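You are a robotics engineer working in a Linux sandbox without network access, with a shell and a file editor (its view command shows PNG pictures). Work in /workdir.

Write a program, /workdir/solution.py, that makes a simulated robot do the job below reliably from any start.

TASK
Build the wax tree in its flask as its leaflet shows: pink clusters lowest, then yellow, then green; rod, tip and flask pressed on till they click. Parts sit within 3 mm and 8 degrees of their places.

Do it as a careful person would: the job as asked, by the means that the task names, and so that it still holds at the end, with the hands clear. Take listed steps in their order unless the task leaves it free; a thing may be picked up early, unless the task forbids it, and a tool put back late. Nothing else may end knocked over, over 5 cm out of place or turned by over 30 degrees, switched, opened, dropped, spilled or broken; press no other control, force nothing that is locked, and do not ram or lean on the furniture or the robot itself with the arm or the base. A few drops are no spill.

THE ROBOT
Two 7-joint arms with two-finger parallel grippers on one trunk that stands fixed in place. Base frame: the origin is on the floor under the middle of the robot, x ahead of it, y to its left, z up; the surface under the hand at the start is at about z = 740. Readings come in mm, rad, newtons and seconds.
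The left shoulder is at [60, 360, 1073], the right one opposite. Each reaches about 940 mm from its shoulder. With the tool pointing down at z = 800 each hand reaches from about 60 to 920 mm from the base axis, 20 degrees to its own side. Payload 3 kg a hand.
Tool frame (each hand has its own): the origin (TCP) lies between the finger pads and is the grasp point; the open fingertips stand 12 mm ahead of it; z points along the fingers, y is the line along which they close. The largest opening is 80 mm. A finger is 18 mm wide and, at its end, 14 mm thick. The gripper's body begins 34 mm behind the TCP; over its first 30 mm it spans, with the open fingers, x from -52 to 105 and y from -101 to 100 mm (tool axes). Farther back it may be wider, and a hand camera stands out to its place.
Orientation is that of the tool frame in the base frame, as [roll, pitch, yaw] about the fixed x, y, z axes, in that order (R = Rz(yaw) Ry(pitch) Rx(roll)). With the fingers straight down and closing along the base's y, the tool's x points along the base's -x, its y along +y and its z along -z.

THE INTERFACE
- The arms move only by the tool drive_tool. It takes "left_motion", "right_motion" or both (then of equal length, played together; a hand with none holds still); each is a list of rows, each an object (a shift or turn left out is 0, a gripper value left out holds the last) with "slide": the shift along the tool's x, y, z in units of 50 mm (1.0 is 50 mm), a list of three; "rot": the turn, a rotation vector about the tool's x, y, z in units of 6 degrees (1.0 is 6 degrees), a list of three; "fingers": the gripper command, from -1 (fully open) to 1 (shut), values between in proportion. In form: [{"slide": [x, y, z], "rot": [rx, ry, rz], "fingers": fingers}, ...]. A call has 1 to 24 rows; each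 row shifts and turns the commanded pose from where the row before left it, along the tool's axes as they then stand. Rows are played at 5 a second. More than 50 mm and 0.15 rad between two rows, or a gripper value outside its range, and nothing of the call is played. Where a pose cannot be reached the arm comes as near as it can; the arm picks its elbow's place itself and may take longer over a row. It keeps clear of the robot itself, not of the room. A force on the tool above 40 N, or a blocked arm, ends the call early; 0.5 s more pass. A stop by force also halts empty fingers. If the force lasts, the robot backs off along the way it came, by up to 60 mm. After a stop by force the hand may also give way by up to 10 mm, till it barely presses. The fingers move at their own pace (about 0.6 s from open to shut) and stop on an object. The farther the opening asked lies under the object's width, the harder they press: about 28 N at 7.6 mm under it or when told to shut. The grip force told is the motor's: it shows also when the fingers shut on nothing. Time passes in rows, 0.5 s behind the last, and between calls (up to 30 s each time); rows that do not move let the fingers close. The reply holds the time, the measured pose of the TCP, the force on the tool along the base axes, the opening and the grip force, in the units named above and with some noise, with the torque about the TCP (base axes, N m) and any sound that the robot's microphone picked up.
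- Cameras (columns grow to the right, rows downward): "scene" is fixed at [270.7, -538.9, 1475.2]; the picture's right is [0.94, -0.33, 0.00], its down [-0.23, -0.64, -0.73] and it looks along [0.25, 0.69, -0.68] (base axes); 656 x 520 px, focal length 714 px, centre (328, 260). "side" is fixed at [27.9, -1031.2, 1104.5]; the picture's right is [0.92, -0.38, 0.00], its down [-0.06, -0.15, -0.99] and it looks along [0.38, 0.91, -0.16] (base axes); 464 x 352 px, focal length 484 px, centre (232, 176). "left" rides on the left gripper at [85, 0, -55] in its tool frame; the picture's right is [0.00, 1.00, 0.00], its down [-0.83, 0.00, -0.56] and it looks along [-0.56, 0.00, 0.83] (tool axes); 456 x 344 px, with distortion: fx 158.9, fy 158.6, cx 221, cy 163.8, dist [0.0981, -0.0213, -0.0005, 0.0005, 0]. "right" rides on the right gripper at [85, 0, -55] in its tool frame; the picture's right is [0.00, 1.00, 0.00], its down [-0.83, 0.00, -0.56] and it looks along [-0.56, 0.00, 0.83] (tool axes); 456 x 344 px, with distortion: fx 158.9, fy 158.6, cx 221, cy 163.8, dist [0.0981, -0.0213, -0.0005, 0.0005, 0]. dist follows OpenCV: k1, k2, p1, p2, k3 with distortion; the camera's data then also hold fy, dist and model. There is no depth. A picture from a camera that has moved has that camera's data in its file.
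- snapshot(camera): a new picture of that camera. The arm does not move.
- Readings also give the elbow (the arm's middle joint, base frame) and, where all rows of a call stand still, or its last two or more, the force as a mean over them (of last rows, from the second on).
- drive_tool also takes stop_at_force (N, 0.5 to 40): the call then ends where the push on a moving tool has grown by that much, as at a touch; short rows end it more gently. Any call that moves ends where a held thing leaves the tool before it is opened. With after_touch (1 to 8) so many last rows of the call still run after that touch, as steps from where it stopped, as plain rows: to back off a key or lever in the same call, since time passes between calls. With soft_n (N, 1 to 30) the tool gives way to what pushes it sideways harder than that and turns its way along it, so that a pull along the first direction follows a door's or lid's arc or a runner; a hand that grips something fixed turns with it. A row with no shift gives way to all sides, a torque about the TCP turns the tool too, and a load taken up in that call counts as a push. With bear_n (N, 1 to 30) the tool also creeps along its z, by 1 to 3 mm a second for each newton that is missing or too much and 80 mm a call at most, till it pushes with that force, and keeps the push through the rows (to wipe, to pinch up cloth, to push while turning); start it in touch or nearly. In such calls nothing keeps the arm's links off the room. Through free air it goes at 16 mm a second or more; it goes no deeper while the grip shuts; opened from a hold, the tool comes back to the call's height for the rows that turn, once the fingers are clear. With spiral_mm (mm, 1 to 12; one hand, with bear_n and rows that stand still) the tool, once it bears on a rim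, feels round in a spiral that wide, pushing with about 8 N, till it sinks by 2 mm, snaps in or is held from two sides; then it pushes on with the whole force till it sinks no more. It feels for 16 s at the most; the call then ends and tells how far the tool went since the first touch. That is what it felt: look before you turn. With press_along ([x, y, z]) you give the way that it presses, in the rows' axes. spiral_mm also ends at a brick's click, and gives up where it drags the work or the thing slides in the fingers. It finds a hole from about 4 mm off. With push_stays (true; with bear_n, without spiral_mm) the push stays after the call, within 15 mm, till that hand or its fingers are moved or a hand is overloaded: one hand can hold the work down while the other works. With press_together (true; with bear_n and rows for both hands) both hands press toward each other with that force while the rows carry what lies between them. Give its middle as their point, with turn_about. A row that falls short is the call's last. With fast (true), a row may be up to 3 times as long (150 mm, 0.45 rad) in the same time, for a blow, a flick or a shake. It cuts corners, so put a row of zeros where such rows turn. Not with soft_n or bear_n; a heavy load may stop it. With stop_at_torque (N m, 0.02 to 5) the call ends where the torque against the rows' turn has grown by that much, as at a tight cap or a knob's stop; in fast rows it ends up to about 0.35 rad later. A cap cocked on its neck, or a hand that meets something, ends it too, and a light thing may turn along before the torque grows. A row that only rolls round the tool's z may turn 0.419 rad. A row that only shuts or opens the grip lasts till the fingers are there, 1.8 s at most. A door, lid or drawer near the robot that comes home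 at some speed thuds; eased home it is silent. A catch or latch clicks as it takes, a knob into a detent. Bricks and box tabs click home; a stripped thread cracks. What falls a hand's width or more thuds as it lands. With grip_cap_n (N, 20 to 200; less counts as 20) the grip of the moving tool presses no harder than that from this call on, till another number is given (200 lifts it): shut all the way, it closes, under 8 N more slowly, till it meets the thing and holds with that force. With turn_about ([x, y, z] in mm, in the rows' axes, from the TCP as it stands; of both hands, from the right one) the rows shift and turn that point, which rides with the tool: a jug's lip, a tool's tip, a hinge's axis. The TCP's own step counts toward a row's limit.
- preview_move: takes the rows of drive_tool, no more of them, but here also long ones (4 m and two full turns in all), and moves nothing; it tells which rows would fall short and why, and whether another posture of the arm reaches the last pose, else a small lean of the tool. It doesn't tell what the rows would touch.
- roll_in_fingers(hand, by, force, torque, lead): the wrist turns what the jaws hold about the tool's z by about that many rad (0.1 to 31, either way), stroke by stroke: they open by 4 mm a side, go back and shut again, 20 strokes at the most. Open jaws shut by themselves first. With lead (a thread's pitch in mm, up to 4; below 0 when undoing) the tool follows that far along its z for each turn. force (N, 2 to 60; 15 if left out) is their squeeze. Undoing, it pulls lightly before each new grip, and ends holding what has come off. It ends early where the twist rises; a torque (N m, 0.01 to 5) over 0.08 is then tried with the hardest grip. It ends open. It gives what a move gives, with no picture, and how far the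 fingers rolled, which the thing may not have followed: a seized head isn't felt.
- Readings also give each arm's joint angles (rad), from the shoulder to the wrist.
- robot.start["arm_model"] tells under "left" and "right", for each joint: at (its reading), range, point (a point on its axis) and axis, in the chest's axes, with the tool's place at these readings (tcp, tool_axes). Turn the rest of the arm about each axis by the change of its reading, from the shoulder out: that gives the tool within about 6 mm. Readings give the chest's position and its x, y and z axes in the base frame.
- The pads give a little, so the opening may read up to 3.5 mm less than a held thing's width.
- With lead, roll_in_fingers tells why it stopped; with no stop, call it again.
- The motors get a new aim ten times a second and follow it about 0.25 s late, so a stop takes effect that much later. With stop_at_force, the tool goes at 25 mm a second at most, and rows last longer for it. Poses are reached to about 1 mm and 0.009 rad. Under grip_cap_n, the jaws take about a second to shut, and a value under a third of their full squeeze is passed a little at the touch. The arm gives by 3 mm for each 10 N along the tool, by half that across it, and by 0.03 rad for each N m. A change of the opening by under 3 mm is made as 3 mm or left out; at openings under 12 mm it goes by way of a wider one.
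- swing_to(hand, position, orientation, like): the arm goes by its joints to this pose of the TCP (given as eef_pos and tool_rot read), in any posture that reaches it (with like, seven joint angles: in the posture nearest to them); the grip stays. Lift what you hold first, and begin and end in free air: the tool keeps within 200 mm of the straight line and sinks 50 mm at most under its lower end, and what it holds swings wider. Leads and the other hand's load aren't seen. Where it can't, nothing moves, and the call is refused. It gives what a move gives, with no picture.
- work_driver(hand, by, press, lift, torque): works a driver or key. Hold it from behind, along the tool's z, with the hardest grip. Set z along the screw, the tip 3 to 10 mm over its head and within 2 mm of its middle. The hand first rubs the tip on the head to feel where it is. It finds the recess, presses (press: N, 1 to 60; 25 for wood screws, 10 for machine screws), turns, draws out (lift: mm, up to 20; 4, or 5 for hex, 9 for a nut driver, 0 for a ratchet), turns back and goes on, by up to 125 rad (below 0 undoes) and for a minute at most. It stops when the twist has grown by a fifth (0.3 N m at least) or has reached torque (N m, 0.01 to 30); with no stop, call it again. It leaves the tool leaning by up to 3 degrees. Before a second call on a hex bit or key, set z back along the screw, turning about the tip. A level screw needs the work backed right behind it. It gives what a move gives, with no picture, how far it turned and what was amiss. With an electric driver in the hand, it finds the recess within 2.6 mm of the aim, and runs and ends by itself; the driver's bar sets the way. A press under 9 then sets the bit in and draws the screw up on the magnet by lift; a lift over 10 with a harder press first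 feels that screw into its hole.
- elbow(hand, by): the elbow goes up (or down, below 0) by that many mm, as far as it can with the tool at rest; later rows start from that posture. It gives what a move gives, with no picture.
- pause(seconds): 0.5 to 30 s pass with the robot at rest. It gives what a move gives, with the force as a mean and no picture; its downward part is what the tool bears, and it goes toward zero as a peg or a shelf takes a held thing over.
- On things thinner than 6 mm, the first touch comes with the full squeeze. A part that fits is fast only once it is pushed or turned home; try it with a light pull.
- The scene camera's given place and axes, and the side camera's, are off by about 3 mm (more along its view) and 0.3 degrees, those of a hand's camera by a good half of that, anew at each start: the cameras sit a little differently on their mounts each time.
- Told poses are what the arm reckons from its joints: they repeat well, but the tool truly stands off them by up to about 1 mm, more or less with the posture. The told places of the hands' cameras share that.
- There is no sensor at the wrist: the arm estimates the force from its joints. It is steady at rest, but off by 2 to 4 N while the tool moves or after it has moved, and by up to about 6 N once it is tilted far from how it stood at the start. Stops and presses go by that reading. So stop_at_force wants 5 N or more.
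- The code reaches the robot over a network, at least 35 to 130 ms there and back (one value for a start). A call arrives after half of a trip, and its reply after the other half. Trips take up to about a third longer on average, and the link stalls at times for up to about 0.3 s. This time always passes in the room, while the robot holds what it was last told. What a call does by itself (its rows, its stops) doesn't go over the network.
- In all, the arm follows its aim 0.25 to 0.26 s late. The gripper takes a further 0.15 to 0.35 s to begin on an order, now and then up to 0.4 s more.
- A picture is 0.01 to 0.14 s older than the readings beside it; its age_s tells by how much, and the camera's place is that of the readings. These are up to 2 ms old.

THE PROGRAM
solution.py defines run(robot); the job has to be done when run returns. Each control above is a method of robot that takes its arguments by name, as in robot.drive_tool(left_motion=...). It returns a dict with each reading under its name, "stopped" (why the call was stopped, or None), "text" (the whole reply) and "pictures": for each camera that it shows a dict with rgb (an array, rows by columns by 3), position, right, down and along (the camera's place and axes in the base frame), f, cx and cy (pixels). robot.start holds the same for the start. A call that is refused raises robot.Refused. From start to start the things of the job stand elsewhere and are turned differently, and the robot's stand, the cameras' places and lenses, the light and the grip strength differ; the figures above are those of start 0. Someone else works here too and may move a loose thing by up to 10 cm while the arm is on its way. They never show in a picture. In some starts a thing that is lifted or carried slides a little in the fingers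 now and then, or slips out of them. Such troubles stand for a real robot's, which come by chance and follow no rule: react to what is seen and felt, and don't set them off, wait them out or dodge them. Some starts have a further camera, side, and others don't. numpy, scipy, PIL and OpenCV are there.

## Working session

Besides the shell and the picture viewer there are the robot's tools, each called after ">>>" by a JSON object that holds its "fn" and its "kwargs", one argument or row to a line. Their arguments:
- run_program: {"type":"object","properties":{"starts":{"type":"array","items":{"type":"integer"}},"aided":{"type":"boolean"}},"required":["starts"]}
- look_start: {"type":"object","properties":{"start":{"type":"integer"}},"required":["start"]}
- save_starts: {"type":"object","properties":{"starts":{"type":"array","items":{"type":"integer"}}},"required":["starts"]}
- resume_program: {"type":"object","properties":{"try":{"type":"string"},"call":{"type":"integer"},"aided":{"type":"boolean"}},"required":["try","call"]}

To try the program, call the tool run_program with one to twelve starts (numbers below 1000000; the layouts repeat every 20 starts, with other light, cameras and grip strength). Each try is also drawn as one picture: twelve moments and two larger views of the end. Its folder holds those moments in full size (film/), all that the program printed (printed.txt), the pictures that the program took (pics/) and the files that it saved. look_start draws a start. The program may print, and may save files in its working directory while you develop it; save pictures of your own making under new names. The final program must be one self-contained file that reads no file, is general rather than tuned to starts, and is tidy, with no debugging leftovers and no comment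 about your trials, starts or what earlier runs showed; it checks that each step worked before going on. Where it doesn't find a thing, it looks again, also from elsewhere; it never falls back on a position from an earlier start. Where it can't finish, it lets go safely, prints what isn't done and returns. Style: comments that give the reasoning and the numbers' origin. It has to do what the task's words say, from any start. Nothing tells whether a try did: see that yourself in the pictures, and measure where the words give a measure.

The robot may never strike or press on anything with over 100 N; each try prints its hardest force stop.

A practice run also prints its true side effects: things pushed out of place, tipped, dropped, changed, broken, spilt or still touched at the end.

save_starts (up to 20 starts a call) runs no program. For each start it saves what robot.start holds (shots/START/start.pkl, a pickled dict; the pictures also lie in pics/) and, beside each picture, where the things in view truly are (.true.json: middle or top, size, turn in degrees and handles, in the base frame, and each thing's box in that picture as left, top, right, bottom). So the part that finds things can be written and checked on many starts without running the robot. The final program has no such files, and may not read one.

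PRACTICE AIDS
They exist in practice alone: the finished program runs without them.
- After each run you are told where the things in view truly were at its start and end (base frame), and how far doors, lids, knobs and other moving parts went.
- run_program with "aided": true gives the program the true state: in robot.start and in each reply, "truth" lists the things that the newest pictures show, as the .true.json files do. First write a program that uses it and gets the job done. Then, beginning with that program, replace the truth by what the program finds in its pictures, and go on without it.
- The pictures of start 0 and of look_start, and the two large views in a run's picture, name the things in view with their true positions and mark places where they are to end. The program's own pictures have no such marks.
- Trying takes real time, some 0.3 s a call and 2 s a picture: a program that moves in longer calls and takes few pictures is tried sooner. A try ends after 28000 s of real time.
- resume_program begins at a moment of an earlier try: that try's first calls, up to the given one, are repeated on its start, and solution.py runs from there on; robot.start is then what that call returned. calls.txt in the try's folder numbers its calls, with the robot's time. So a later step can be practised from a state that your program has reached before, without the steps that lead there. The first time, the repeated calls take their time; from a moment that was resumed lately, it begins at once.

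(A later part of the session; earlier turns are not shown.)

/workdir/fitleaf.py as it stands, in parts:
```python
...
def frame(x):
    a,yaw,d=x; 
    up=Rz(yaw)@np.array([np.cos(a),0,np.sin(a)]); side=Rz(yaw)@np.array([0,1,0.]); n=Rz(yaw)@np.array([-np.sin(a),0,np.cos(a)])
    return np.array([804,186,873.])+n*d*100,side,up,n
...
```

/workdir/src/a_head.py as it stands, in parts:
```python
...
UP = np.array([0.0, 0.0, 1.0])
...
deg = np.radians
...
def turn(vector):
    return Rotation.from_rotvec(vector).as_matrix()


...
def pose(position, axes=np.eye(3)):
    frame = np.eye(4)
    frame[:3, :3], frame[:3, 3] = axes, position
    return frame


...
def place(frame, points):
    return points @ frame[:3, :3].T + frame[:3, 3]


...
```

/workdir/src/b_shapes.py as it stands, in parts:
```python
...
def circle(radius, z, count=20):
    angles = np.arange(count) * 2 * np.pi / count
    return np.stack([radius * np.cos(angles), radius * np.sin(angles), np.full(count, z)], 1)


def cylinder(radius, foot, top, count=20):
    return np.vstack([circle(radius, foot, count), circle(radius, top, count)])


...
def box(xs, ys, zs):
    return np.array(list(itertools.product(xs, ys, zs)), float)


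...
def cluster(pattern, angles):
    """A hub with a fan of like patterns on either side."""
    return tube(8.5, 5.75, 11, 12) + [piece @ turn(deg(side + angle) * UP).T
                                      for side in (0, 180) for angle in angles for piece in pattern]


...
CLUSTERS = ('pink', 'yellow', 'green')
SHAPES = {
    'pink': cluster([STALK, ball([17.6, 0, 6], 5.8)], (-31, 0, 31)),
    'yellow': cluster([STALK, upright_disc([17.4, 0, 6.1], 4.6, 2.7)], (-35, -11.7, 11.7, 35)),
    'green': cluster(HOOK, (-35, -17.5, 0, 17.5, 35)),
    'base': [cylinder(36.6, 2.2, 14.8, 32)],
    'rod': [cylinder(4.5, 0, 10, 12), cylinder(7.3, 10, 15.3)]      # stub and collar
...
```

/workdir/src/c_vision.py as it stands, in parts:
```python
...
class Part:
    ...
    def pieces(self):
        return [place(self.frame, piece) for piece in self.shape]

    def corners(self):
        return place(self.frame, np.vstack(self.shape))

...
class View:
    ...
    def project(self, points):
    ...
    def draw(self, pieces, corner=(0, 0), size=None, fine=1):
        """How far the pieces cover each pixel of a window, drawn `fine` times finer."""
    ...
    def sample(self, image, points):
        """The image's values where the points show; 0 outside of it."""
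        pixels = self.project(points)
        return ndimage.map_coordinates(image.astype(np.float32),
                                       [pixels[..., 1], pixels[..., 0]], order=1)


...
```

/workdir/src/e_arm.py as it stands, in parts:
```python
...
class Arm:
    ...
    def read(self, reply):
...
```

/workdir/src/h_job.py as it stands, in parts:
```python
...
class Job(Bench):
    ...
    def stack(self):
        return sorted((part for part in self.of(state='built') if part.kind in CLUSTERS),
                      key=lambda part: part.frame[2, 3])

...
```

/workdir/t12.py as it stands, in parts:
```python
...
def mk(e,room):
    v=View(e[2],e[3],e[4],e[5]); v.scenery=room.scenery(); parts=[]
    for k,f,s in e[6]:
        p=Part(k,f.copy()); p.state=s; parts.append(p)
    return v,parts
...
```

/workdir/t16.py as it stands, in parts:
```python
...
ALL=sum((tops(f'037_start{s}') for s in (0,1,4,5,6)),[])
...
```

View /workdir/v/a.png

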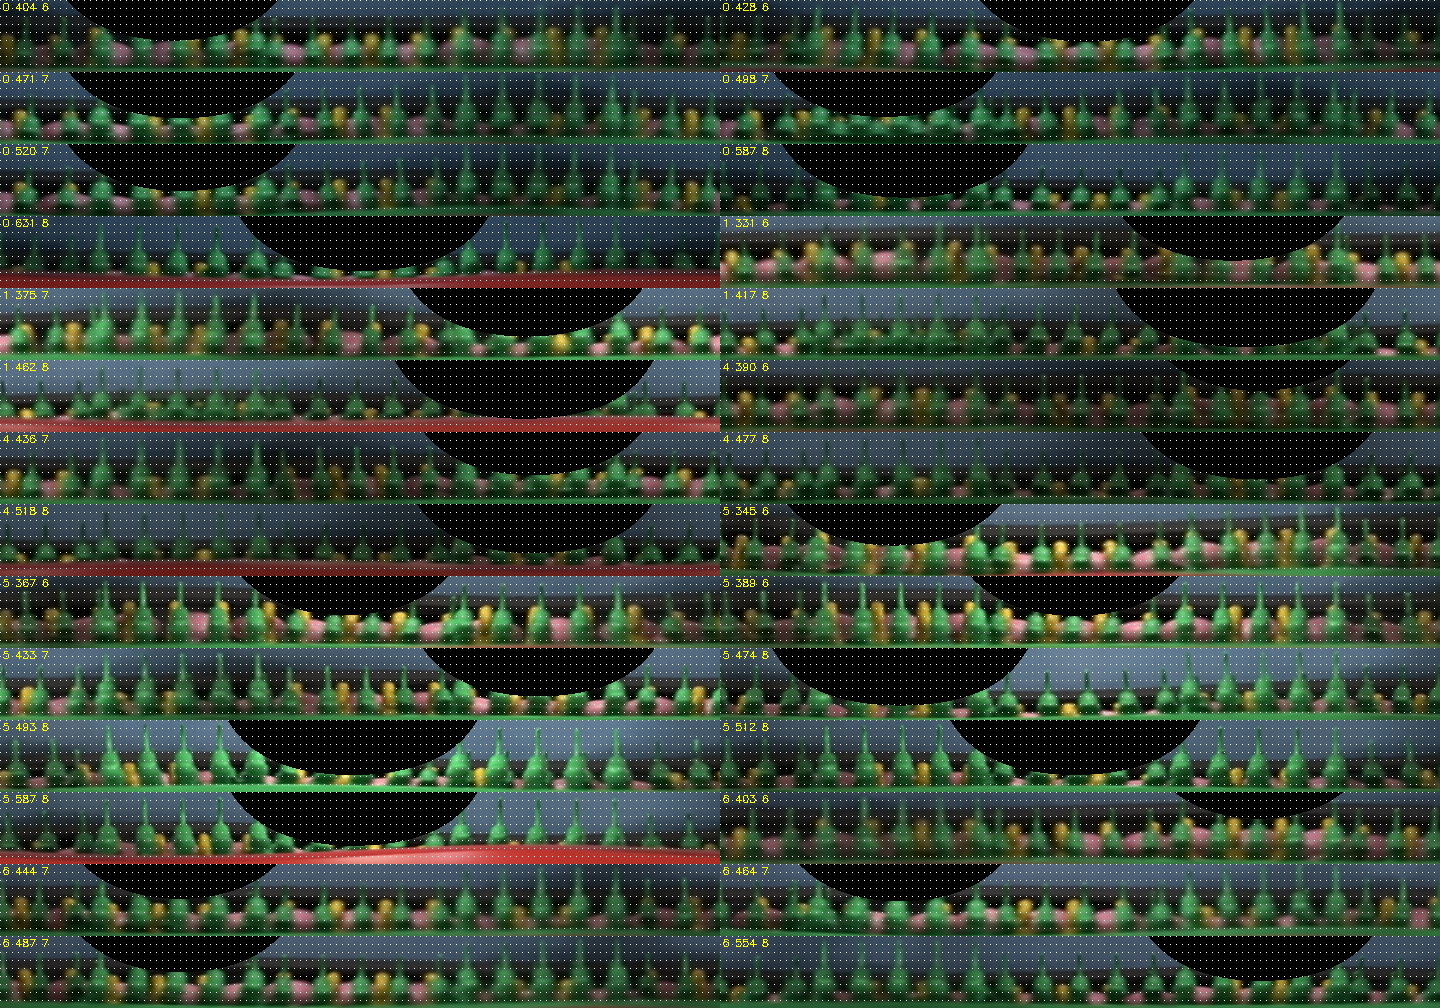

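```bash
cd /workdir; cat > t19.py <<'E'
exec(open('t16.py').read().split("if __name__=='__main__':\n    print")[0])
print({t['name']:t['size'] for t in ALL[8][3]})
FAN={'pink':(31,3,(17,22.5),6,(1,-1,0)),'yellow':(23.4,4,(18,22),6,(0,1,-1)),'green':(float(sys.argv[1]),5,(float(sys.argv[2]),float(sys.argv[3])),3.7,(-1,1,0))}
def comb(view,part):
    pitch,count,(r0,r1),z,mix=FAN[part.kind]
    th=deg(np.arange(0,360,.5)); r=np.linspace(r0,r1,8)[:,None]
    pts=place(part.frame,np.stack([r*np.cos(th),r*np.sin(th),z+0*r*th],-1))
    img=view.picture['rgb']@np.array(mix,float)
    p=view.sample(img,pts).mean(0); ok=view.sample(np.ones_like(img),pts).min(0)>.99
    s=int(round(pitch*float(sys.argv[4]))); ok=ok&np.roll(ok,s)&np.roll(ok,-s)
    p=ndimage.gaussian_filter1d(p,2,mode='wrap')
    p=(p-(np.roll(p,s)+np.roll(p,-s))/2)*ok
    teeth=[int(round(2*(pitch*(i-(count-1)/2)+h))) for i in range(count) for h in (0,180)]
    return (sum(np.roll(p,-t) for t in teeth)/np.maximum(sum(np.roll(ok,-t)*1. for t in teeth),1))[:360]
res={}
for run,e,room,T,_ in ALL:
    v,parts=mk(e,room); built=[p for p in parts if p.state=='built' and p.kind!='base']
    st=sorted((p for p in built if p.kind in CLUSTERS),key=lambda p:p.frame[2,3])
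    for p,t in zip(st,T): p.frame=pose(p.frame[:3,3],turn(deg(t['yaw'])*UP))
    for dep,p in enumerate(st[::-1][:3]):
        c=np.roll(comb(v,p),180); offs=np.arange(-90,90,.5)
        m=np.abs(offs)<(90 if dep==0 else 8)
        res.setdefault((p.kind,dep),[]).append(offs[m][c[m].argmax()])
        if dep==0:
            res.setdefault(('ratio',p.kind),[]).append(c[np.abs(offs)>8].max()/c[np.abs(offs)<4].max());res.setdefault(('peak',p.kind),[]).append(c.max())
for k in sorted(res,key=str):
    a=np.array(res[k]); print(k,len(a),'med %.2f sd %.2f min %.2f max %.2f'%(np.median(a),a.std(),a.min(),a.max()))
E
python3 t19.py 18 21.5 24 .6;  python3 t19.py 18.5 22 24 .6 | grep green;  python3 t19.py 18.25 22.5 24.5 .5 | grep green
```

```text
{'bead cluster': [46.0, 30.0, 11.0], 'disc cluster': [45.0, 28.0, 11.0], 'earring cluster': [47.0, 29.0, 12.0]}
('green', 0) 38 med 0.50 sd 7.83 min -1.00 max 39.50
('green', 1) 29 med 0.00 sd 1.20 min -1.00 max 3.50
('green', 2) 21 med 0.00 sd 2.99 min -7.50 max 7.50
('peak', 'green') 38 med 17.93 sd 5.45 min 4.37 max 24.81
('peak', 'pink') 12 med 18.27 sd 4.23 min 11.63 max 25.94
('peak', 'yellow') 14 med 59.01 sd 9.52 min 50.98 max 79.68
('pink', 0) 12 med -3.25 sd 35.24 min -61.00 max 70.50
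('pink', 1) 14 med 0.50 sd 3.49 min -5.50 max 4.50
('pink', 2) 14 med -0.50 sd 1.94 min -3.50 max 4.00
('ratio', 'green') 38 med 0.89 sd 0.11 min 0.69 max 1.11
('ratio', 'pink') 12 med 0.94 sd 0.15 min 0.69 max 1.14
('ratio', 'yellow') 14 med 0.79 sd 0.06 min 0.67 max 0.88
('yellow', 0) 14 med 0.00 sd 0.62 min -1.00 max 1.50
('yellow', 1) 16 med 0.00 sd 0.36 min -0.50 max 0.50
('yellow', 2) 17 med 0.00 sd 0.50 min -1.00 max 1.00
('green', 0) 38 med 0.25 sd 3.45 min -1.00 max 21.50
('green', 1) 29 med 0.00 sd 1.09 min -1.00 max 3.50
('green', 2) 21 med 0.00 sd 2.99 min -7.50 max 7.50
('peak', 'green') 38 med 19.17 sd 5.77 min 5.14 max 27.92
('ratio', 'green') 38 med 0.81 sd 0.10 min 0.67 max 1.11
('green', 0) 38 med 0.50 sd 7.90 min -1.00 max 39.50
('green', 1) 29 med 0.00 sd 1.12 min -1.00 max 3.50
('green', 2) 21 med 0.00 sd 2.99 min -7.50 max 7.50
('peak', 'green') 38 med 15.33 sd 4.72 min 3.77 max 20.64
('ratio', 'green') 38 med 0.84 sd 0.10 min 0.69 max 1.10
```

```bash
cd /workdir; cat > t17.py <<'E'
exec(open('t16.py').read().split("if __name__=='__main__':\n    print")[0])
MIX={'pink':(1,-1,0),'yellow':(0,1,-1),'green':(-1,1,0)}
INNER,HP,W,PIT,ZN=map(float,sys.argv[1:6])
HOOK = [box((9, 14.2), (-1.2, 1.2), (0.6, 10.7)), box((13, 17.6), (-1.1, 1.1), (1, 4.5)),box((17, 23.5), (-W, W), (ZN-.3, ZN+.3))]
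SHAPES['green']=cluster(HOOK,PIT*np.arange(-2,3))
def spokes(view,part,others,offs,blur=0.8):
    px=view.project(cylinder(26,0,11)+part.frame[:3,3])
    corner=np.clip(px.min(0),0,view.size-2).astype(int); end=np.clip(px.max(0),corner+2,view.size).astype(int); size=end-corner
    area=np.s_[corner[1]:end[1],corner[0]:end[0]]
    z=part.frame[2,3]
    hide=[pc for o in others if o is not part and o.kind!=part.kind and o.corners()[:,2].max()>z+12 for pc in o.pieces()]
    hide.append(place(part.frame,circle(INNER if part.kind=='green' else 13,5)))
    kin=[pc for o in others if o is not part and o.kind==part.kind for pc in o.pieces()]
    known=1-np.clip(cv2.dilate(view.draw(hide,corner,size,3),np.ones((3,3))),0,1)
    known=known*view.open[area]*view.draw([place(part.frame,circle(25,5))],corner,size)
    kin=view.draw(kin,corner,size,3)
    glow=(view.picture['rgb'][area]@np.array(MIX[part.kind],float)).astype(np.float32)
    hp=lambda a:((cv2.GaussianBlur(a,(0,0),blur)-cv2.GaussianBlur(a,(0,0),HP))*known).ravel()
    g=hp(glow); out=[]
    for o in offs:
        f=part.frame@pose(0*UP,turn(o*UP))
        d=hp(np.maximum(view.draw([place(f,pc) for pc in part.shape],corner,size,4),kin))
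        out.append(d@g/np.sqrt((d@d)*(g@g)+1e-9))
    return np.array(out)
res={}
for run,e,room,T,_ in ALL:
    v,parts=mk(e,room); built=[p for p in parts if p.state=='built' and p.kind!='base']
    st=sorted((p for p in built if p.kind in CLUSTERS),key=lambda p:p.frame[2,3])
    for p,t in zip(st,T): p.frame=pose(p.frame[:3,3],turn(deg(t['yaw'])*UP))
    line=[]
    for dep,p in enumerate(st[::-1][:2]):
        offs=np.arange(-90,90,1.5) if dep==0 else np.arange(-9,9.1,1.5)
        c=spokes(v,p,built,deg(offs)); i=c.argmax()
        j=np.clip(i,1,len(c)-2); b=offs[j]+1.5*np.clip(.5*(c[j-1]-c[j+1])/(c[j-1]-2*c[j]+c[j+1]-1e-9),-1,1)
        res.setdefault((p.kind,dep),[]).append(b)
        if dep==0:
            far=c[np.abs(offs)>8].max(); m=c[np.abs(offs)<4].max()-far; res.setdefault(('margin',p.kind),[]).append(m);res.setdefault(('corr',p.kind),[]).append(c.max())
            if m<.02: print('  low',run,e[0],len(st),round(m,2),round(b))
for k in sorted(res,key=str):
    a=np.array(res[k]); print(k,len(a),'med %.2f sd %.2f min %.2f max %.2f'%(np.median(a),a.std(),a.min(),a.max()))
E
python3 t17.py 18 3 .4 18.25 3.7 > /tmp/o1 & python3 t17.py 19.5 3 .4 18.25 5.5 |grep 'green\|low' > /tmp/o2; wait; cat /tmp/o1 /tmp/o2;  python3 t17.py 15 3 .4 18.25 5.5 |grep 'green\|low' > /tmp/o1 & python3 t17.py 18 3 .4 18.25 5.5 |grep 'green\|low' > /tmp/o2; wait; cat /tmp/o1 /tmp/o2
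```

```text
  low 037_start0 428 6 0.01 3
  low 037_start0 498 7 0.02 1
  low 037_start0 631 8 -0.06 19
  low 037_start4 390 6 -0.03 19
  low 037_start4 436 7 0.02 0
  low 037_start5 301 5 0.0 1
  low 037_start5 493 8 0.0 1
  low 037_start5 512 8 -0.02 37
  low 037_start5 587 8 -0.06 37
  low 037_start6 304 5 0.01 0
  low 037_start6 403 6 -0.01 -19
  low 037_start6 444 7 -0.01 19
  low 037_start6 487 7 0.01 1
('corr', 'green') 38 med 0.50 sd 0.10 min 0.26 max 0.62
('corr', 'pink') 12 med 0.64 sd 0.06 min 0.51 max 0.70
('corr', 'yellow') 14 med 0.82 sd 0.06 min 0.69 max 0.87
('green', 0) 38 med 0.27 sd 10.09 min -19.30 max 37.33
('green', 1) 29 med 0.09 sd 1.09 min -1.31 max 3.55
('margin', 'green') 38 med 0.05 sd 0.04 min -0.06 max 0.13
('margin', 'pink') 12 med 0.20 sd 0.05 min 0.10 max 0.29
('margin', 'yellow') 14 med 0.12 sd 0.04 min 0.07 max 0.19
('pink', 0) 12 med -0.09 sd 0.41 min -1.04 max 0.70
('pink', 1) 14 med -0.13 sd 0.66 min -1.09 max 1.14
('yellow', 0) 14 med 0.10 sd 0.55 min -1.35 max 0.86
('yellow', 1) 16 med -0.21 sd 0.48 min -1.52 max 0.47
  low 037_start0 631 8 -0.07 19
  low 037_start4 390 6 0.0 1
  low 037_start4 436 7 0.01 0
  low 037_start5 301 5 0.02 1
  low 037_start5 493 8 0.01 1
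  low 037_start5 512 8 0.01 0
  low 037_start5 587 8 -0.03 19
  low 037_start6 304 5 -0.0 -19
  low 037_start6 344 5 0.0 1
  low 037_start6 361 5 -0.01 19
  low 037_start6 444 7 0.02 0
('corr', 'green') 38 med 0.52 sd 0.09 min 0.35 max 0.69
('corr', 'yellow') 14 med 0.82 sd 0.06 min 0.69 max 0.87
('green', 0) 38 med 0.28 sd 6.10 min -19.25 max 19.23
('green', 1) 29 med 0.13 sd 1.07 min -1.40 max 3.36
('margin', 'green') 38 med 0.06 sd 0.05 min -0.07 max 0.14
('margin', 'yellow') 14 med 0.12 sd 0.04 min 0.07 max 0.19
('yellow', 0) 14 med 0.10 sd 0.55 min -1.35 max 0.86
('yellow', 1) 16 med -0.21 sd 0.48 min -1.52 max 0.47
  low 037_start0 428 6 0.02 3
  low 037_start5 301 5 0.02 -2
  low 037_start5 493 8 0.01 1
  low 037_start5 512 8 -0.03 37
  low 037_start5 587 8 -0.07 37
  low 037_start6 403 6 -0.01 -20
  low 037_start6 487 7 0.02 0
('corr', 'green') 38 med 0.57 sd 0.10 min 0.27 max 0.71
('corr', 'yellow') 14 med 0.82 sd 0.06 min 0.69 max 0.87
('green', 0) 38 med 0.12 sd 9.04 min -19.51 max 37.50
('green', 1) 29 med -0.06 sd 1.03 min -1.54 max 3.32
('margin', 'green') 38 med 0.05 sd 0.04 min -0.07 max 0.12
('margin', 'yellow') 14 med 0.12 sd 0.04 min 0.07 max 0.19
('yellow', 0) 14 med 0.10 sd 0.55 min -1.35 max 0.86
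('yellow', 1) 16 med -0.21 sd 0.48 min -1.52 max 0.47
  low 037_start0 428 6 0.01 3
  low 037_start0 631 8 -0.05 19
  low 037_start4 390 6 -0.02 19
  low 037_start5 301 5 0.0 1
  low 037_start5 493 8 0.01 1
  low 037_start5 512 8 -0.02 37
  low 037_start5 587 8 -0.07 37
  low 037_start6 403 6 -0.0 -19
  low 037_start6 444 7 -0.0 19
  low 037_start6 487 7 0.01 1
('corr', 'green') 38 med 0.51 sd 0.10 min 0.26 max 0.64
('corr', 'yellow') 14 med 0.82 sd 0.06 min 0.69 max 0.87
('green', 0) 38 med 0.26 sd 10.08 min -19.28 max 37.31
('green', 1) 29 med 0.09 sd 1.10 min -1.35 max 3.52
('margin', 'green') 38 med 0.05 sd 0.04 min -0.07 max 0.13
('margin', 'yellow') 14 med 0.12 sd 0.04 min 0.07 max 0.19
('yellow', 0) 14 med 0.10 sd 0.55 min -1.35 max 0.86
('yellow', 1) 16 med -0.21 sd 0.48 min -1.52 max 0.47
```

```bash
cd /workdir; cat > t19.py <<'E'
exec(open('t16.py').read().split("if __name__=='__main__':\n    print")[0])
R0,R1,ZN,HP,NORM=map(float,sys.argv[1:6])
HOOK = [box((9, 14.2), (-1.2, 1.2), (0.6, 10.7)), box((13, 17.6), (-1.1, 1.1), (1, 4.5)),box((17, 23.5), (-.4, .4), (ZN-.3, ZN+.3))]
SHAPES['green']=cluster(HOOK,18.25*np.arange(-2,3))
FAN={'pink':((14,23),(1,-1,0),10),'yellow':((14,22),(0,1,-1),6),'green':((R0,R1),(-1,1,0),HP)}
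def comb(view,part,others):
    radii,mix,w=FAN[part.kind]
    pts=place(part.frame,np.stack([circle(r,5,360) for r in np.linspace(*radii,10)]))
    z=part.frame[2,3]
    cover=lambda parts: view.sample(view.draw([pc for o in parts for pc in o.pieces()],fine=3),pts)
    own=cover([part]); own=np.maximum(own,np.roll(own,180,1))
    kin=cover([o for o in others if o is not part and o.kind==part.kind])
    known=view.sample(view.open,pts)*(1-ndimage.maximum_filter1d(cover([o for o in others if o.kind!=part.kind and o.corners()[:,2].max()>z+12]),5,mode='wrap'))
    known=ndimage.minimum_filter1d(view.sample(view.open,pts),9,mode='wrap')*known
    sm=lambda a,s: ndimage.gaussian_filter1d(a,s,mode='wrap')
    hp=lambda a:(sm(a,1.2)-sm(a,w))*known
    g=hp(view.sample(view.picture['rgb']@np.array(mix,float),pts))
    if NORM:
        loc=np.sqrt(sm((g*g).mean(0),NORM)); g=g/(loc+.3*loc.max())
    out=[]
    for s in range(-90,90):
        d=hp(np.maximum(np.roll(own,s,1),kin)); out.append((d*g).sum()/np.sqrt((d*d).sum()*(g*g).sum()+1e-9))
    return np.array(out)
res={}
for run,e,room,T,_ in ALL:
    v,parts=mk(e,room); built=[p for p in parts if p.state=='built' and p.kind!='base']
    st=sorted((p for p in built if p.kind in CLUSTERS),key=lambda p:p.frame[2,3])
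    for p,t in zip(st,T): p.frame=pose(p.frame[:3,3],turn(deg(t['yaw'])*UP))
    for dep,p in enumerate(st[::-1][:2]):
        c=comb(v,p,built); offs=np.arange(-90,90)
        m=np.abs(offs)<(91 if dep==0 else 8); b=offs[m][c[m].argmax()]
        res.setdefault((p.kind,dep),[]).append(b)
        if dep==0:
            m=c[np.abs(offs)<4].max()-c[np.abs(offs)>8].max(); res.setdefault(('margin',p.kind),[]).append(m);res.setdefault(('corr',p.kind),[]).append(c.max())
            if m<.02: print('  low',run,e[0],len(st),round(m,2),round(b))
for k in sorted(res,key=str):
    a=np.array(res[k]); print(k,len(a),'med %.2f sd %.2f min %.2f max %.2f'%(np.median(a),a.std(),a.min(),a.max()))
E
python3 t19.py 19 24 4.5 5 0 > /tmp/o1 & python3 t19.py 19 24 4.5 5 20 |grep 'green\|low' > /tmp/o2; wait; cat /tmp/o1; echo; cat /tmp/o2; echo;  python3 t19.py 21 24 4.5 5 20 |grep 'green\|low' > /tmp/o1 & python3 t19.py 16 24 4.5 5 20 |grep 'green\|low' > /tmp/o2; wait; cat /tmp/o1; echo; cat /tmp/o2
```

```text
  low 037_start0 428 6 0.01 3
  low 037_start0 631 8 -0.04 19
  low 037_start4 436 7 0.01 0
  low 037_start4 518 8 0.02 1
('corr', 'green') 38 med 0.68 sd 0.09 min 0.39 max 0.82
('corr', 'pink') 12 med 0.62 sd 0.06 min 0.48 max 0.69
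('corr', 'yellow') 14 med 0.85 sd 0.05 min 0.72 max 0.90
('green', 0) 38 med 0.00 sd 3.11 min -1.00 max 19.00
('green', 1) 29 med 0.00 sd 1.19 min -1.00 max 4.00
('margin', 'green') 38 med 0.08 sd 0.04 min -0.04 max 0.14
('margin', 'pink') 12 med 0.29 sd 0.06 min 0.14 max 0.34
('margin', 'yellow') 14 med 0.12 sd 0.05 min 0.06 max 0.21
('pink', 0) 12 med 0.00 sd 0.64 min -1.00 max 1.00
('pink', 1) 14 med 0.00 sd 0.64 min -1.00 max 1.00
('yellow', 0) 14 med 0.00 sd 0.35 min -1.00 max 0.00
('yellow', 1) 16 med 0.00 sd 0.43 min -1.00 max 0.00

  low 037_start0 428 6 0.01 3
  low 037_start0 631 8 -0.04 19
  low 037_start4 436 7 -0.01 -19
  low 037_start4 518 8 0.02 1
('corr', 'green') 38 med 0.66 sd 0.11 min 0.37 max 0.82
('corr', 'yellow') 14 med 0.85 sd 0.06 min 0.72 max 0.90
('green', 0) 38 med 0.00 sd 4.44 min -19.00 max 19.00
('green', 1) 29 med 0.00 sd 1.12 min -1.00 max 3.00
('margin', 'green') 38 med 0.07 sd 0.04 min -0.04 max 0.15
('margin', 'yellow') 14 med 0.12 sd 0.06 min 0.07 max 0.22
('yellow', 0) 14 med 0.00 sd 0.35 min -1.00 max 0.00
('yellow', 1) 16 med 0.00 sd 0.24 min -1.00 max 0.00

  low 037_start0 428 6 0.01 3
  low 037_start0 631 8 -0.03 19
  low 037_start4 436 7 -0.02 -19
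  low 037_start4 518 8 0.0 1
('corr', 'green') 38 med 0.66 sd 0.08 min 0.32 max 0.79
('corr', 'yellow') 14 med 0.85 sd 0.06 min 0.72 max 0.90
('green', 0) 38 med 0.00 sd 4.44 min -19.00 max 19.00
('green', 1) 29 med 0.00 sd 1.09 min -1.00 max 3.00
('margin', 'green') 38 med 0.09 sd 0.04 min -0.03 max 0.17
('margin', 'yellow') 14 med 0.12 sd 0.06 min 0.07 max 0.22
('yellow', 0) 14 med 0.00 sd 0.35 min -1.00 max 0.00
('yellow', 1) 16 med 0.00 sd 0.24 min -1.00 max 0.00

  low 037_start0 428 6 -0.01 54
  low 037_start0 587 8 0.02 0
  low 037_start0 631 8 0.01 0
  low 037_start4 518 8 0.01 1
  low 037_start6 403 6 0.01 0
('corr', 'green') 38 med 0.70 sd 0.11 min 0.33 max 0.78
('corr', 'yellow') 14 med 0.85 sd 0.06 min 0.72 max 0.90
('green', 0) 38 med 0.00 sd 8.64 min -1.00 max 54.00
('green', 1) 29 med 0.00 sd 0.84 min -1.00 max 3.00
('margin', 'green') 38 med 0.05 sd 0.03 min -0.01 max 0.13
('margin', 'yellow') 14 med 0.12 sd 0.06 min 0.07 max 0.22
('yellow', 0) 14 med 0.00 sd 0.35 min -1.00 max 0.00
('yellow', 1) 16 med 0.00 sd 0.24 min -1.00 max 0.00
```

```bash
cd /workdir
for s in 0 1 4 5 6; do echo == $s; grep -n "PICK left tip" runs/037_start$s/log.txt | head -1 | cut -d: -f1 | { read n; tail -n +$n runs/037_start$s/log.txt | grep -v "meas \(pink\|yellow\|green\)" | cut -c1-150 | grep -v "PICK\|holds\|loose" | head -42; }; done
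```

```text
== 0
[604 914s]   INHAND tip [ 0.2  0.4 -1.9] tilt 0 16.1 27.6
[604 914s]   meas tip held xy ov 0.98 d [ 0.6 -1.2  0. ] rot [0. 0. 0.] err 0.2 -1.4 -1.0 yaw 0.0 tilt 0
[609 922s] STOP drive_tool stopped in row 8 (left hand): the force on the tool changed by as much as was asked; the commanded pose now li [490.3, 106.
[610 924s] heard: snap
[610 924s] RELEASE tip built tcp [491.  104.9 864.1] grip 16.1 28.3
[625 947s]   meas tip built xyz ov 0.91 d [-0.9  0.2  0.4] rot [0. 0. 0.] err -0.9 -0.7 1.1 yaw 0.0 tilt 0
[631 954s] TOP [ 0.  2. -1. -1.  0. -2.  0.  0.]
[653 985s]   INHAND flask [-0.2 -0.4  0.9] tilt 90 59.6 28.1
[655 995s] STOP drive_tool stopped in row 10 (left hand): the force on the tool changed by as much as was asked; the commanded pose now l [391.7, -70.
[678 1030s] STOP drive_tool stopped in row 3 (left hand): the force on the tool changed by as much as was asked; the commanded pose now li [480.3, -45
[696 1060s]   INHAND flask [ 0.1  1.1 -0.2] tilt 180 59.6 27.9
[696 1060s]   meas base built xy ov 0.97 d [ 1.8 -1.5  0. ] rot [0. 0. 0.] err 1.9 -2.2 0.0 yaw 0.0 tilt 0
[701 1072s] STOP drive_tool stopped in row 8 (left hand): the force on the tool changed by as much as was asked; the commanded pose now li [490.5, 105
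[702 1074s] STOP drive_tool stopped in row 7 (left hand): the force on the tool changed by as much as was asked; the commanded pose now li [490.8, 105
[703 1076s] heard: snap
[703 1076s] RELEASE flask built tcp [490.7 105.1 863.4] grip 59.6 28.0
[723 1106s]   INHAND sleeve [-0.  -0.2  6.9] tilt 1 4.7 27.9
[723 1106s]   meas sleeve held xy ov 0.93 d [-3.8 -4.8  0. ] rot [0. 0. 0.] err -3.8 -4.6 6.9 yaw 0.0 tilt 1
sleeve: the sleeve has slid in the fingers
[725 1108s] STOP drive_tool stopped in row 1 (left hand): the held thing left the tool; the commanded pose is now the measured one [371.3, -79.6, 941.
[725 1108s] heard: thud
sleeve: stopped in row 1 (left hand): the held thing left the tool; the commanded pose is now the measured one
[755 1146s] SURVEY 13 missing [] left 530.0 ceil 882.0 893.0
[771 1172s]   INHAND sleeve [-0.3 -0.1  6.3] tilt 0 4.6 28.3
[771 1172s]   meas sleeve held xy ov 0.93 d [-4.  -4.3  0. ] rot [0. 0. 0.] err -4.3 -4.2 6.3 yaw 0.0 tilt 0
sleeve: the sleeve has slid in the fingers
[774 1174s]   INHAND sleeve [0.2 0.2 6.3] tilt 0 4.6 28.0
[776 1183s] STOP drive_tool stopped in row 6 (left hand): the force on the tool changed by as much as was asked; the commanded pose now li [369.6, -80
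[806 1222s] SURVEY 13 missing [] left 530.0 ceil 882.0 893.0
[822 1246s]   INHAND sleeve [-0.4  0.3 -0.5] tilt 0 4.9 27.9
[822 1246s]   meas sleeve held xy ov 0.96 d [1.2 0.3 0. ] rot [0. 0. 0.] err 0.8 -0.0 0.5 yaw 0.0 tilt 0
[824 1250s] STOP drive_tool stopped in row 6 (left hand): the force on the tool changed by as much as was asked; the commanded pose now li [491.8, 73.
sleeve: the sleeve did not go home
[828 1254s]   INHAND sleeve [-0.2 -0.2  3.9] tilt 0 4.8 28.1
[830 1262s] STOP drive_tool stopped in row 7 (left hand): the force on the tool changed by as much as was asked; the commanded pose now li [370.4, -79
[860 1301s] SURVEY 13 missing [] left 530.0 ceil 882.0 893.0
[878 1329s]   INHAND sleeve [ 0.1  0.  -0.6] tilt 1 4.9 27.5
[878 1329s]   meas sleeve held xy ov 0.96 d [1.3 0.6 0. ] rot [0. 0. 0.] err 1.4 0.6 0.4 yaw 0.0 tilt 1
[881 1334s] STOP drive_tool stopped in row 7 (left hand): the force on the tool changed by as much as was asked; the commanded pose now li [491.5, 73.
sleeve: the sleeve did not go home
[885 1340s]   INHAND sleeve [-0.1 -0.3 -0.9] tilt 2 5.0 28.1
[887 1349s] STOP drive_tool stopped in row 8 (left hand): the force on the tool changed by as much as was asked; the commanded pose now li [369.9, -80
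== 1
[437 639s]   INHAND tip [ 0.9  0.4 -1.2] tilt 0 16.1 29.4
[437 639s]   meas tip held xy ov 0.98 d [0.7 0.1 0. ] rot [0. 0. 0.] err 1.5 -0.3 -0.3 yaw 0.0 tilt 0
[442 648s] STOP drive_tool stopped in row 9 (left hand): the force on the tool changed by as much as was asked; the commanded pose now li [734.1, 231.
[442 648s] heard: snap
[442 648s] RELEASE tip built tcp [734.1 231.  863.9] grip 16.1 29.2
[456 666s]   meas tip built xyz ov 0.91 d [-0.   0.2 -0.5] rot [0. 0. 0.] err 0.7 0.1 0.3 yaw 0.0 tilt 0
[462 673s] TOP [ 0.  0.  0.  0.  1. 11.  3.  3.]
[481 703s]   INHAND flask [0.  0.3 0. ] tilt 90 59.8 29.2
[483 712s] STOP drive_tool stopped in row 9 (left hand): the force on the tool changed by as much as was asked; the commanded pose now li [575.7, 71.2
[506 748s] STOP drive_tool stopped in row 3 (left hand): the force on the tool changed by as much as was asked; the commanded pose now li [591.4, 141.
[525 775s]   INHAND flask [-1.  -0.1 -0.1] tilt 180 59.8 29.2
[525 775s]   meas base built xy ov 0.98 d [ 0.7 -0.3  0. ] rot [0. 0. 0.] err 1.4 -0.2 0.0 yaw 0.0 tilt 0
[527 784s] STOP drive_tool stopped in row 8 (left hand): the force on the tool changed by as much as was asked; the commanded pose now li [734.7, 231.
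[529 788s] heard: snap
[529 788s] RELEASE flask built tcp [736.4 230.9 859.3] grip 59.5 28.0
[552 823s]   INHAND sleeve [ 0.  -0.1  2.4] tilt 0 4.7 29.2
[552 823s]   meas sleeve held xy ov 0.97 d [-0.6 -1.4  0. ] rot [0. 0. 0.] err -0.7 -1.3 2.4 yaw 0.0 tilt 0
[554 828s] STOP drive_tool stopped in row 10 (left hand): the force on the tool changed by as much as was asked; the commanded pose now l [752.3, 205.
[554 828s] RELEASE sleeve built tcp [752.3 205.5 895. ] grip 4.7 28.6
[558 831s]   meas sleeve built z ov 0.94 d [0.  0.  0.3] rot [0. 0. 0.] err 1.2 -1.6 0.3 yaw 0.0 tilt 0
The tree stands in its flask.
== 4
[494 734s]   INHAND tip [ 0.1 -0.7 -0.5] tilt 0 15.8 37.1
[494 734s]   meas tip held xy ov 0.96 d [-1.2  1.2  0. ] rot [0. 0. 0.] err -1.1 1.8 0.3 yaw 0.0 tilt 0
[498 741s] STOP drive_tool stopped in row 8 (left hand): the force on the tool changed by as much as was asked; the commanded pose now li [724.4, 251.
[498 741s] heard: snap
[498 741s] RELEASE tip built tcp [724.4 251.3 866.7] grip 15.8 37.0
[512 760s]   meas tip built xyz ov 0.91 d [ 0.2  0.9 -0. ] rot [0. 0. 0.] err 0.6 1.2 -0.2 yaw 0.0 tilt 0
[518 769s] TOP [0. 0. 0. 0. 1. 1. 3. 1.]
[535 798s]   INHAND flask [0.7 0.4 0.5] tilt 90 59.4 37.0
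[537 807s] STOP drive_tool stopped in row 9 (left hand): the force on the tool changed by as much as was asked; the commanded pose now li [489.8, 111.
[560 842s] STOP drive_tool stopped in row 3 (left hand): the force on the tool changed by as much as was asked; the commanded pose now li [490.5, 204.
[577 865s]   INHAND flask [ 0.3 -0.3 -0.9] tilt 0 59.7 37.2
[577 865s]   meas base built xy ov 0.96 d [ 0.3 -0.1  0. ] rot [0. 0. 0.] err 0.9 1.1 0.0 yaw 0.0 tilt 0
[580 875s] STOP drive_tool stopped in row 9 (left hand): the force on the tool changed by as much as was asked; the commanded pose now li [724.3, 252.
[582 879s] heard: snap
[582 879s] RELEASE flask built tcp [725.6 252.2 863.2] grip 59.7 36.5
[603 911s]   INHAND sleeve [ 0.9 -1.1  0.2] tilt 0 4.6 36.6
[603 911s]   meas sleeve held xy ov 0.96 d [-0.6  0.7  0. ] rot [0. 0. 0.] err 0.3 1.8 0.2 yaw 0.0 tilt 0
[608 918s] STOP drive_tool stopped in row 11 (left hand): the force on the tool changed by as much as was asked; the commanded pose now l [726.1, 221.
[608 918s] RELEASE sleeve built tcp [726.1 221.8 893.4] grip 4.6 36.9
[612 922s]   meas sleeve built z ov 0.94 d [ 0.  0. -1.] rot [0. 0. 0.] err 0.9 0.9 -1.0 yaw 0.0 tilt 0
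The tree stands in its flask.
== 5
tip: the tip is not where it should be
[549 839s] SURVEY 13 missing [] left 630.0 ceil 876.0 887.0
[565 866s]   INHAND tip [ 0.8 -0.2 -0.7] tilt 0 15.9 41.4
[565 866s]   meas tip held xy ov 0.99 d [-0.7  0.6  0. ] rot [0. 0. 0.] err -0.6 1.5 0.1 yaw 0.0 tilt 0
[567 871s] STOP drive_tool stopped in row 8 (left hand): the force on the tool changed by as much as was asked; the commanded pose now li [491.1, 183.
[567 871s] heard: snap
[567 871s] RELEASE tip built tcp [491.1 183.  866.3] grip 15.9 41.0
[581 894s]   meas tip built xyz ov 0.94 d [0.1 0.5 0.3] rot [0. 0. 0.] err 0.4 1.0 0.6 yaw 0.0 tilt 0
[587 902s] TOP [ 0. -1.  1.  0.  0.  0.  2.  0.]
[607 938s]   INHAND flask [ 0.5 -1.   0.2] tilt 90 59.5 40.6
[609 948s] STOP drive_tool stopped in row 9 (left hand): the force on the tool changed by as much as was asked; the commanded pose now li [391.2, 29.7
[633 984s] STOP drive_tool stopped in row 3 (left hand): the force on the tool changed by as much as was asked; the commanded pose now li [473.1, 74.9
[652 1016s]   INHAND flask [ 0.4  1.2 -0.4] tilt 0 59.7 40.7
[652 1016s]   meas base built xy ov 0.98 d [ 0.3 -0.5  0. ] rot [0. 0. 0.] err 0.7 0.5 0.0 yaw 0.0 tilt 0
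[656 1026s] STOP drive_tool stopped in row 5 (left hand): the force on the tool changed by as much as was asked; the commanded pose now li [491.4, 184
[657 1028s] STOP drive_tool stopped in row 6 (left hand): the force on the tool changed by as much as was asked; the commanded pose now li [491.6, 184
[658 1030s] STOP drive_tool stopped in row 9 (left hand): the force on the tool changed by as much as was asked; the commanded pose now li [492.9, 183
[659 1033s] STOP drive_tool stopped in row 10 (left hand): the force on the tool changed by as much as was asked; the commanded pose now l [493.1, 181
flask: the flask did not go home
[663 1037s]   INHAND flask [ 2.8  0.8 -0.3] tilt 3 59.6 40.8
[665 1047s] STOP drive_tool stopped in row 9 (left hand): the force on the tool changed by as much as was asked; the commanded pose now li [530.7, 370
[695 1084s] SURVEY 13 missing [] left 630.0 ceil 887.0 893.0
[709 1107s]   INHAND flask [ 6.9  0.2 -0.6] tilt 0 59.6 40.8
[709 1107s]   meas base built xy ov 0.98 d [ 0.6 -0.5  0. ] rot [0. 0. 0.] err 1.0 0.6 0.0 yaw 0.0 tilt 0
[714 1119s] STOP drive_tool stopped in row 5 (left hand): the force on the tool changed by as much as was asked; the commanded pose now li [491.9, 183
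[715 1121s] STOP drive_tool stopped in row 6 (left hand): the force on the tool changed by as much as was asked; the commanded pose now li [491.8, 183
[716 1123s] STOP drive_tool stopped in row 9 (left hand): the force on the tool changed by as much as was asked; the commanded pose now li [492.2, 182
[717 1126s] STOP drive_tool stopped in row 10 (left hand): the force on the tool changed by as much as was asked; the commanded pose now l [493.4, 181
flask: the flask did not go home
[721 1132s]   INHAND flask [ 9.8 -0.1 -1.1] tilt 3 59.6 40.8
[724 1136s]   INHAND flask [10.3 -0.1 -0.9] tilt 3 59.6 41.3
[727 1139s]   INHAND flask [10.   0.2 -0.1] tilt 3 59.6 41.6
[730 1143s]   INHAND flask [ 9.4 -0.1 -0.8] tilt 3 59.6 40.8
[733 1146s]   INHAND flask [ 9.2 -0.1 -0.9] tilt 3 59.6 41.4
[736 1150s]   INHAND flask [ 9.6 -0.3 -1.1] tilt 3 59.6 41.2
[739 1153s]   INHAND flask [ 9.9 -0.5 -0.3] tilt 3 59.6 41.3
[742 1158s]   INHAND flask [ 9.7 -0.5 -0.7] tilt 3 59.6 40.6
[745 1161s]   INHAND flask [ 9.9 -0.3 -0.1] tilt 3 59.6 41.2
[748 1164s]   INHAND flask [ 9.8  0.1 -0.2] tilt 3 59.6 40.7
[751 1167s]   INHAND flask [ 9.6 -0.5 -0. ] tilt 3 59.6 40.3
[754 1171s]   INHAND flask [10.   0.4 -0.1] tilt 3 59.6 41.7
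[757 1174s]   INHAND flask [ 9.9 -0.2 -0.4] tilt 3 59.6 40.6
== 6
[571 863s]   INHAND tip [-0.6  0.8 -1.1] tilt 0 16.1 36.1
[571 863s]   meas tip held xy ov 0.97 d [ 0.7 -0.   0. ] rot [0. 0. 0.] err 0.1 -0.9 -0.2 yaw 0.0 tilt 0
[576 870s] STOP drive_tool stopped in row 9 (left hand): the force on the tool changed by as much as was asked; the commanded pose now li [515.0, -51.
[576 870s] heard: snap
[576 870s] RELEASE tip built tcp [515.  -51.3 866.5] grip 16.1 36.0
[590 890s]   meas tip built xyz ov 0.95 d [-0.1  1.2  0.2] rot [0. 0. 0.] err -0.3 -0.2 -0.1 yaw 0.0 tilt 0
[596 898s] TOP [ 0.  0.  0. -1. -3.  0. -1.  0.]
[624 945s]   INHAND flask [-0.5  0.1  0.7] tilt 92 59.5 35.9
[626 954s] STOP drive_tool stopped in row 8 (right hand): the force on the tool changed by as much as was asked; the commanded pose now l [329.9, 330.
[649 990s] STOP drive_tool stopped in row 3 (left hand): the force on the tool changed by as much as was asked; the commanded pose now li [502.5, 229.
[667 1027s]   INHAND flask [-0.6  0.6 -0.6] tilt 179 59.5 35.8
[667 1027s]   meas base built xy ov 0.98 d [0.4 0.1 0. ] rot [0. 0. 0.] err 0.1 -0.1 0.0 yaw 0.0 tilt 0
[672 1039s] STOP drive_tool stopped in row 10 (left hand): the force on the tool changed by as much as was asked; the commanded pose now l [516.4, -49
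[674 1043s] STOP drive_tool stopped in row 8 (left hand): the force on the tool passed its limit at 57 N (the readings are from after the  [515.8, -49
[674 1043s] heard: snap
[674 1043s] RELEASE flask built tcp [515.8 -49.7 862.7] grip 59.5 36.3
[694 1074s]   INHAND sleeve [-1.   0.2 -0.2] tilt 0 4.8 36.5
[694 1074s]   meas sleeve held xy ov 0.96 d [0.9 1.1 0. ] rot [0. 0. 0.] err -0.0 0.7 -0.2 yaw 0.0 tilt 0
[697 1079s] STOP drive_tool stopped in row 11 (left hand): the force on the tool changed by as much as was asked; the commanded pose now l [523.1, -79
[697 1079s] RELEASE sleeve built tcp [523.1 -79.5 894. ] grip 4.8 35.9
[701 1083s]   meas sleeve built z ov 0.99 d [ 0.   0.  -0.2] rot [0. 0. 0.] err -0.8 -0.6 -0.2 yaw 0.0 tilt 0
The tree stands in its flask.
```

```bash
cd /workdir; for s in 0 1 4 5 6; do echo == $s; grep "STOP\|snap\|RELEASE \(rod\|tip\|flask\|sleeve\) built" runs/037_start$s/log.txt | sed 's/drive_tool stopped in row//; s/(left hand): the force on the tool changed by as much as was asked; the commanded pose now li*//' | cut -c1-130 | head -24; done; sed -n 650,660p runs/037_start5/calls.txt | cut -c1-200;  sed -n 876,884p runs/037_start0/calls.txt | cut -c1-200
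```

```text
== 0
[49 72s] STOP  5  [491.8, 105.4, 846.4] [0.0, 0.4, 1.5]
[50 75s] STOP  9  [491.8, 105.8, 839.0] [0.6, -0.1, 4.1]
[50 75s] heard: snap
[50 75s] RELEASE rod built tcp [491.8 105.8 839. ] grip 9.8 27.6
[609 922s] STOP  8  [490.3, 106.1, 867.5] [0.3, 0.8, 3.6]
[610 924s] heard: snap
[610 924s] RELEASE tip built tcp [491.  104.9 864.1] grip 16.1 28.3
[655 995s] STOP  10  [391.7, -70.2, 776.6] [-0.8, 0.8, -1.0]
[678 1030s] STOP  3  [480.3, -45.7, 855.2] [-1.3, -0.4, -2.0]
[701 1072s] STOP  8  [490.5, 105.4, 864.7] [-0.1, 0.0, -1.4]
[702 1074s] STOP  7  [490.8, 105.4, 864.6] [-1.0, 0.4, 1.3]
[703 1076s] heard: snap
[703 1076s] RELEASE flask built tcp [490.7 105.1 863.4] grip 59.6 28.0
[725 1108s] STOP  1 (left hand): the held thing left the tool; the commanded pose is now the measured one [371.3, -79.6, 941.0] [1
[776 1183s] STOP  6  [369.6, -80.5, 780.2] [1.2, 0.5, 1.7]
[824 1250s] STOP  6  [491.8, 73.1, 904.3] [1.2, 0.8, 0.5]
[830 1262s] STOP  7  [370.4, -79.3, 778.0] [1.2, 0.0, 0.5]
[881 1334s] STOP  7  [491.5, 73.0, 902.7] [-0.4, 0.0, 1.9]
[887 1349s] STOP  8  [369.9, -80.1, 774.5] [0.5, 0.1, 0.0]
[939 1420s] STOP  10  [490.1, 74.6, 893.0] [-1.1, -0.2, 2.0]
[939 1420s] RELEASE sleeve built tcp [490.1  74.6 893. ] grip 5.0 27.7
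== 1
[52 80s] STOP  6  [734.6, 230.3, 847.0] [1.2, 1.0, 0.1]
[53 83s] STOP  10  [736.3, 230.5, 839.9] [0.9, 0.7, 1.5]
[53 83s] heard: snap
[53 83s] RELEASE rod built tcp [736.3 230.5 839.9] grip 9.9 28.8
[442 648s] STOP  9  [734.1, 231.0, 863.9] [1.7, 1.9, 1.0]
[442 648s] heard: snap
[442 648s] RELEASE tip built tcp [734.1 231.  863.9] grip 16.1 29.2
[483 712s] STOP  9  [575.7, 71.2, 775.6] [0.3, 2.0, -4.7]
[506 748s] STOP  3  [591.4, 141.2, 855.7] [0.4, 1.2, -5.4]
[527 784s] STOP  8  [734.7, 231.0, 864.7] [0.9, 1.8, -2.4]
[529 788s] heard: snap
[529 788s] RELEASE flask built tcp [736.4 230.9 859.3] grip 59.5 28.0
[554 828s] STOP  10  [752.3, 205.5, 895.0] [0.3, 2.2, -1.0]
[554 828s] RELEASE sleeve built tcp [752.3 205.5 895. ] grip 4.7 28.6
== 4
[53 77s] STOP  6  [722.6, 251.2, 846.4] [1.9, 1.2, 0.0]
[55 82s] heard: snap
[55 82s] RELEASE rod built tcp [724.2 251.2 839.1] grip 9.9 37.0
[498 741s] STOP  8  [724.4, 251.3, 866.7] [0.6, 0.8, 0.6]
[498 741s] heard: snap
[498 741s] RELEASE tip built tcp [724.4 251.3 866.7] grip 15.8 37.0
[537 807s] STOP  9  [489.8, 111.9, 775.8] [0.8, 1.2, -2.0]
[560 842s] STOP  3  [490.5, 204.1, 855.3] [0.9, -3.3, -1.5]
[580 875s] STOP  9  [724.3, 252.2, 864.5] [1.4, -0.8, -2.0]
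[582 879s] heard: snap
[582 879s] RELEASE flask built tcp [725.6 252.2 863.2] grip 59.7 36.5
[608 918s] STOP  11  [726.1, 221.8, 893.4] [0.0, -0.7, 0.9]
[608 918s] RELEASE sleeve built tcp [726.1 221.8 893.4] grip 4.6 36.9
== 5
[53 80s] STOP  6  [492.5, 181.3, 847.3] [-1.4, -0.6, 0.3]
[54 82s] STOP  10  [491.4, 181.3, 839.3] [-0.9, -0.3, 3.7]
[54 82s] heard: snap
[54 82s] RELEASE rod built tcp [491.4 181.3 839.3] grip 9.8 41.0
[567 871s] STOP  8  [491.1, 183.0, 866.3] [0.3, 0.2, -0.7]
[567 871s] heard: snap
[567 871s] RELEASE tip built tcp [491.1 183.  866.3] grip 15.9 41.0
[609 948s] STOP  9  [391.2, 29.7, 776.3] [-2.1, 1.0, -1.0]
[633 984s] STOP  3  [473.1, 74.9, 855.1] [-0.2, 2.9, -4.0]
[656 1026s] STOP  5  [491.4, 184.3, 872.3] [-1.1, 1.5, -4.0]
[657 1028s] STOP  6  [491.6, 184.0, 872.4] [-1.1, -0.1, -2.8]
[658 1030s] STOP  9  [492.9, 183.7, 873.0] [-0.1, -0.6, 0.1]
[659 1033s] STOP  10  [493.1, 181.9, 872.4] [-2.8, -0.3, 0.9]
[665 1047s] STOP  9  [530.7, 370.2, 858.5] [-1.3, -0.6, -3.3]
[714 1119s] STOP  5  [491.9, 183.3, 874.3] [-0.2, -1.3, -3.3]
[715 1121s] STOP  6  [491.8, 183.1, 874.1] [0.4, -2.2, -2.2]
[716 1123s] STOP  9  [492.2, 182.8, 873.9] [1.4, -0.5, -1.4]
[717 1126s] STOP  10  [493.4, 181.2, 873.1] [-2.3, -1.7, -0.6]
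== 6
[50 76s] STOP  6  [514.1, -51.6, 846.5] [-0.1, -1.1, 0.5]
[51 79s] STOP  10  [514.5, -52.1, 839.1] [-0.9, -0.7, 3.1]
[51 79s] heard: snap
[51 79s] RELEASE rod built tcp [514.5 -52.1 839.1] grip 9.8 35.8
[500 755s] STOP  1 (left hand): the held thing left the tool; the commanded pose is now the measured one [827.0, 169.8, 760.2] [0.
[576 870s] STOP  9  [515.0, -51.3, 866.5] [0.6, 0.5, -1.8]
[576 870s] heard: snap
[576 870s] RELEASE tip built tcp [515.  -51.3 866.5] grip 16.1 36.0
[626 954s] STOP  8 (right hand): the force on the tool changed by as much as was asked; the commanded pose now l [329.9, 330.0, 11
[649 990s] STOP  3  [502.5, 229.8, 855.7] [0.0, 0.2, -1.7]
[672 1039s] STOP  10  [516.4, -49.6, 864.7] [1.6, -0.7, -1.4]
[674 1043s] STOP  8 (left hand): the force on the tool passed its limit at 57 N (the readings are from after the  [515.8, -49.7, 8
[674 1043s] heard: snap
[674 1043s] RELEASE flask built tcp [515.8 -49.7 862.7] grip 59.5 36.3
[697 1079s] STOP  11  [523.1, -79.5, 894.0] [0.8, -0.6, 1.1]
[697 1079s] RELEASE sleeve built tcp [523.1 -79.5 894. ] grip 4.8 35.9
650 1013.9 s swing_to
651 1015.7 s drive_tool
652 1015.8 s snapshot
653 1022.2 s drive_tool
654 1023.3 s drive_tool
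655 1024.3 s drive_tool
656 1026.0 s drive_tool
657 1027.8 s drive_tool
658 1030.2 s drive_tool
659 1032.8 s drive_tool
660 1034.6 s drive_tool
876 1327.7 s swing_to
877 1329.4 s drive_tool
878 1329.5 s snapshot
879 1331.5 s drive_tool
880 1332.6 s drive_tool
881 1334.5 s drive_tool
882 1335.7 s drive_tool
883 1337.9 s swing_to
884 1339.7 s drive_tool
```

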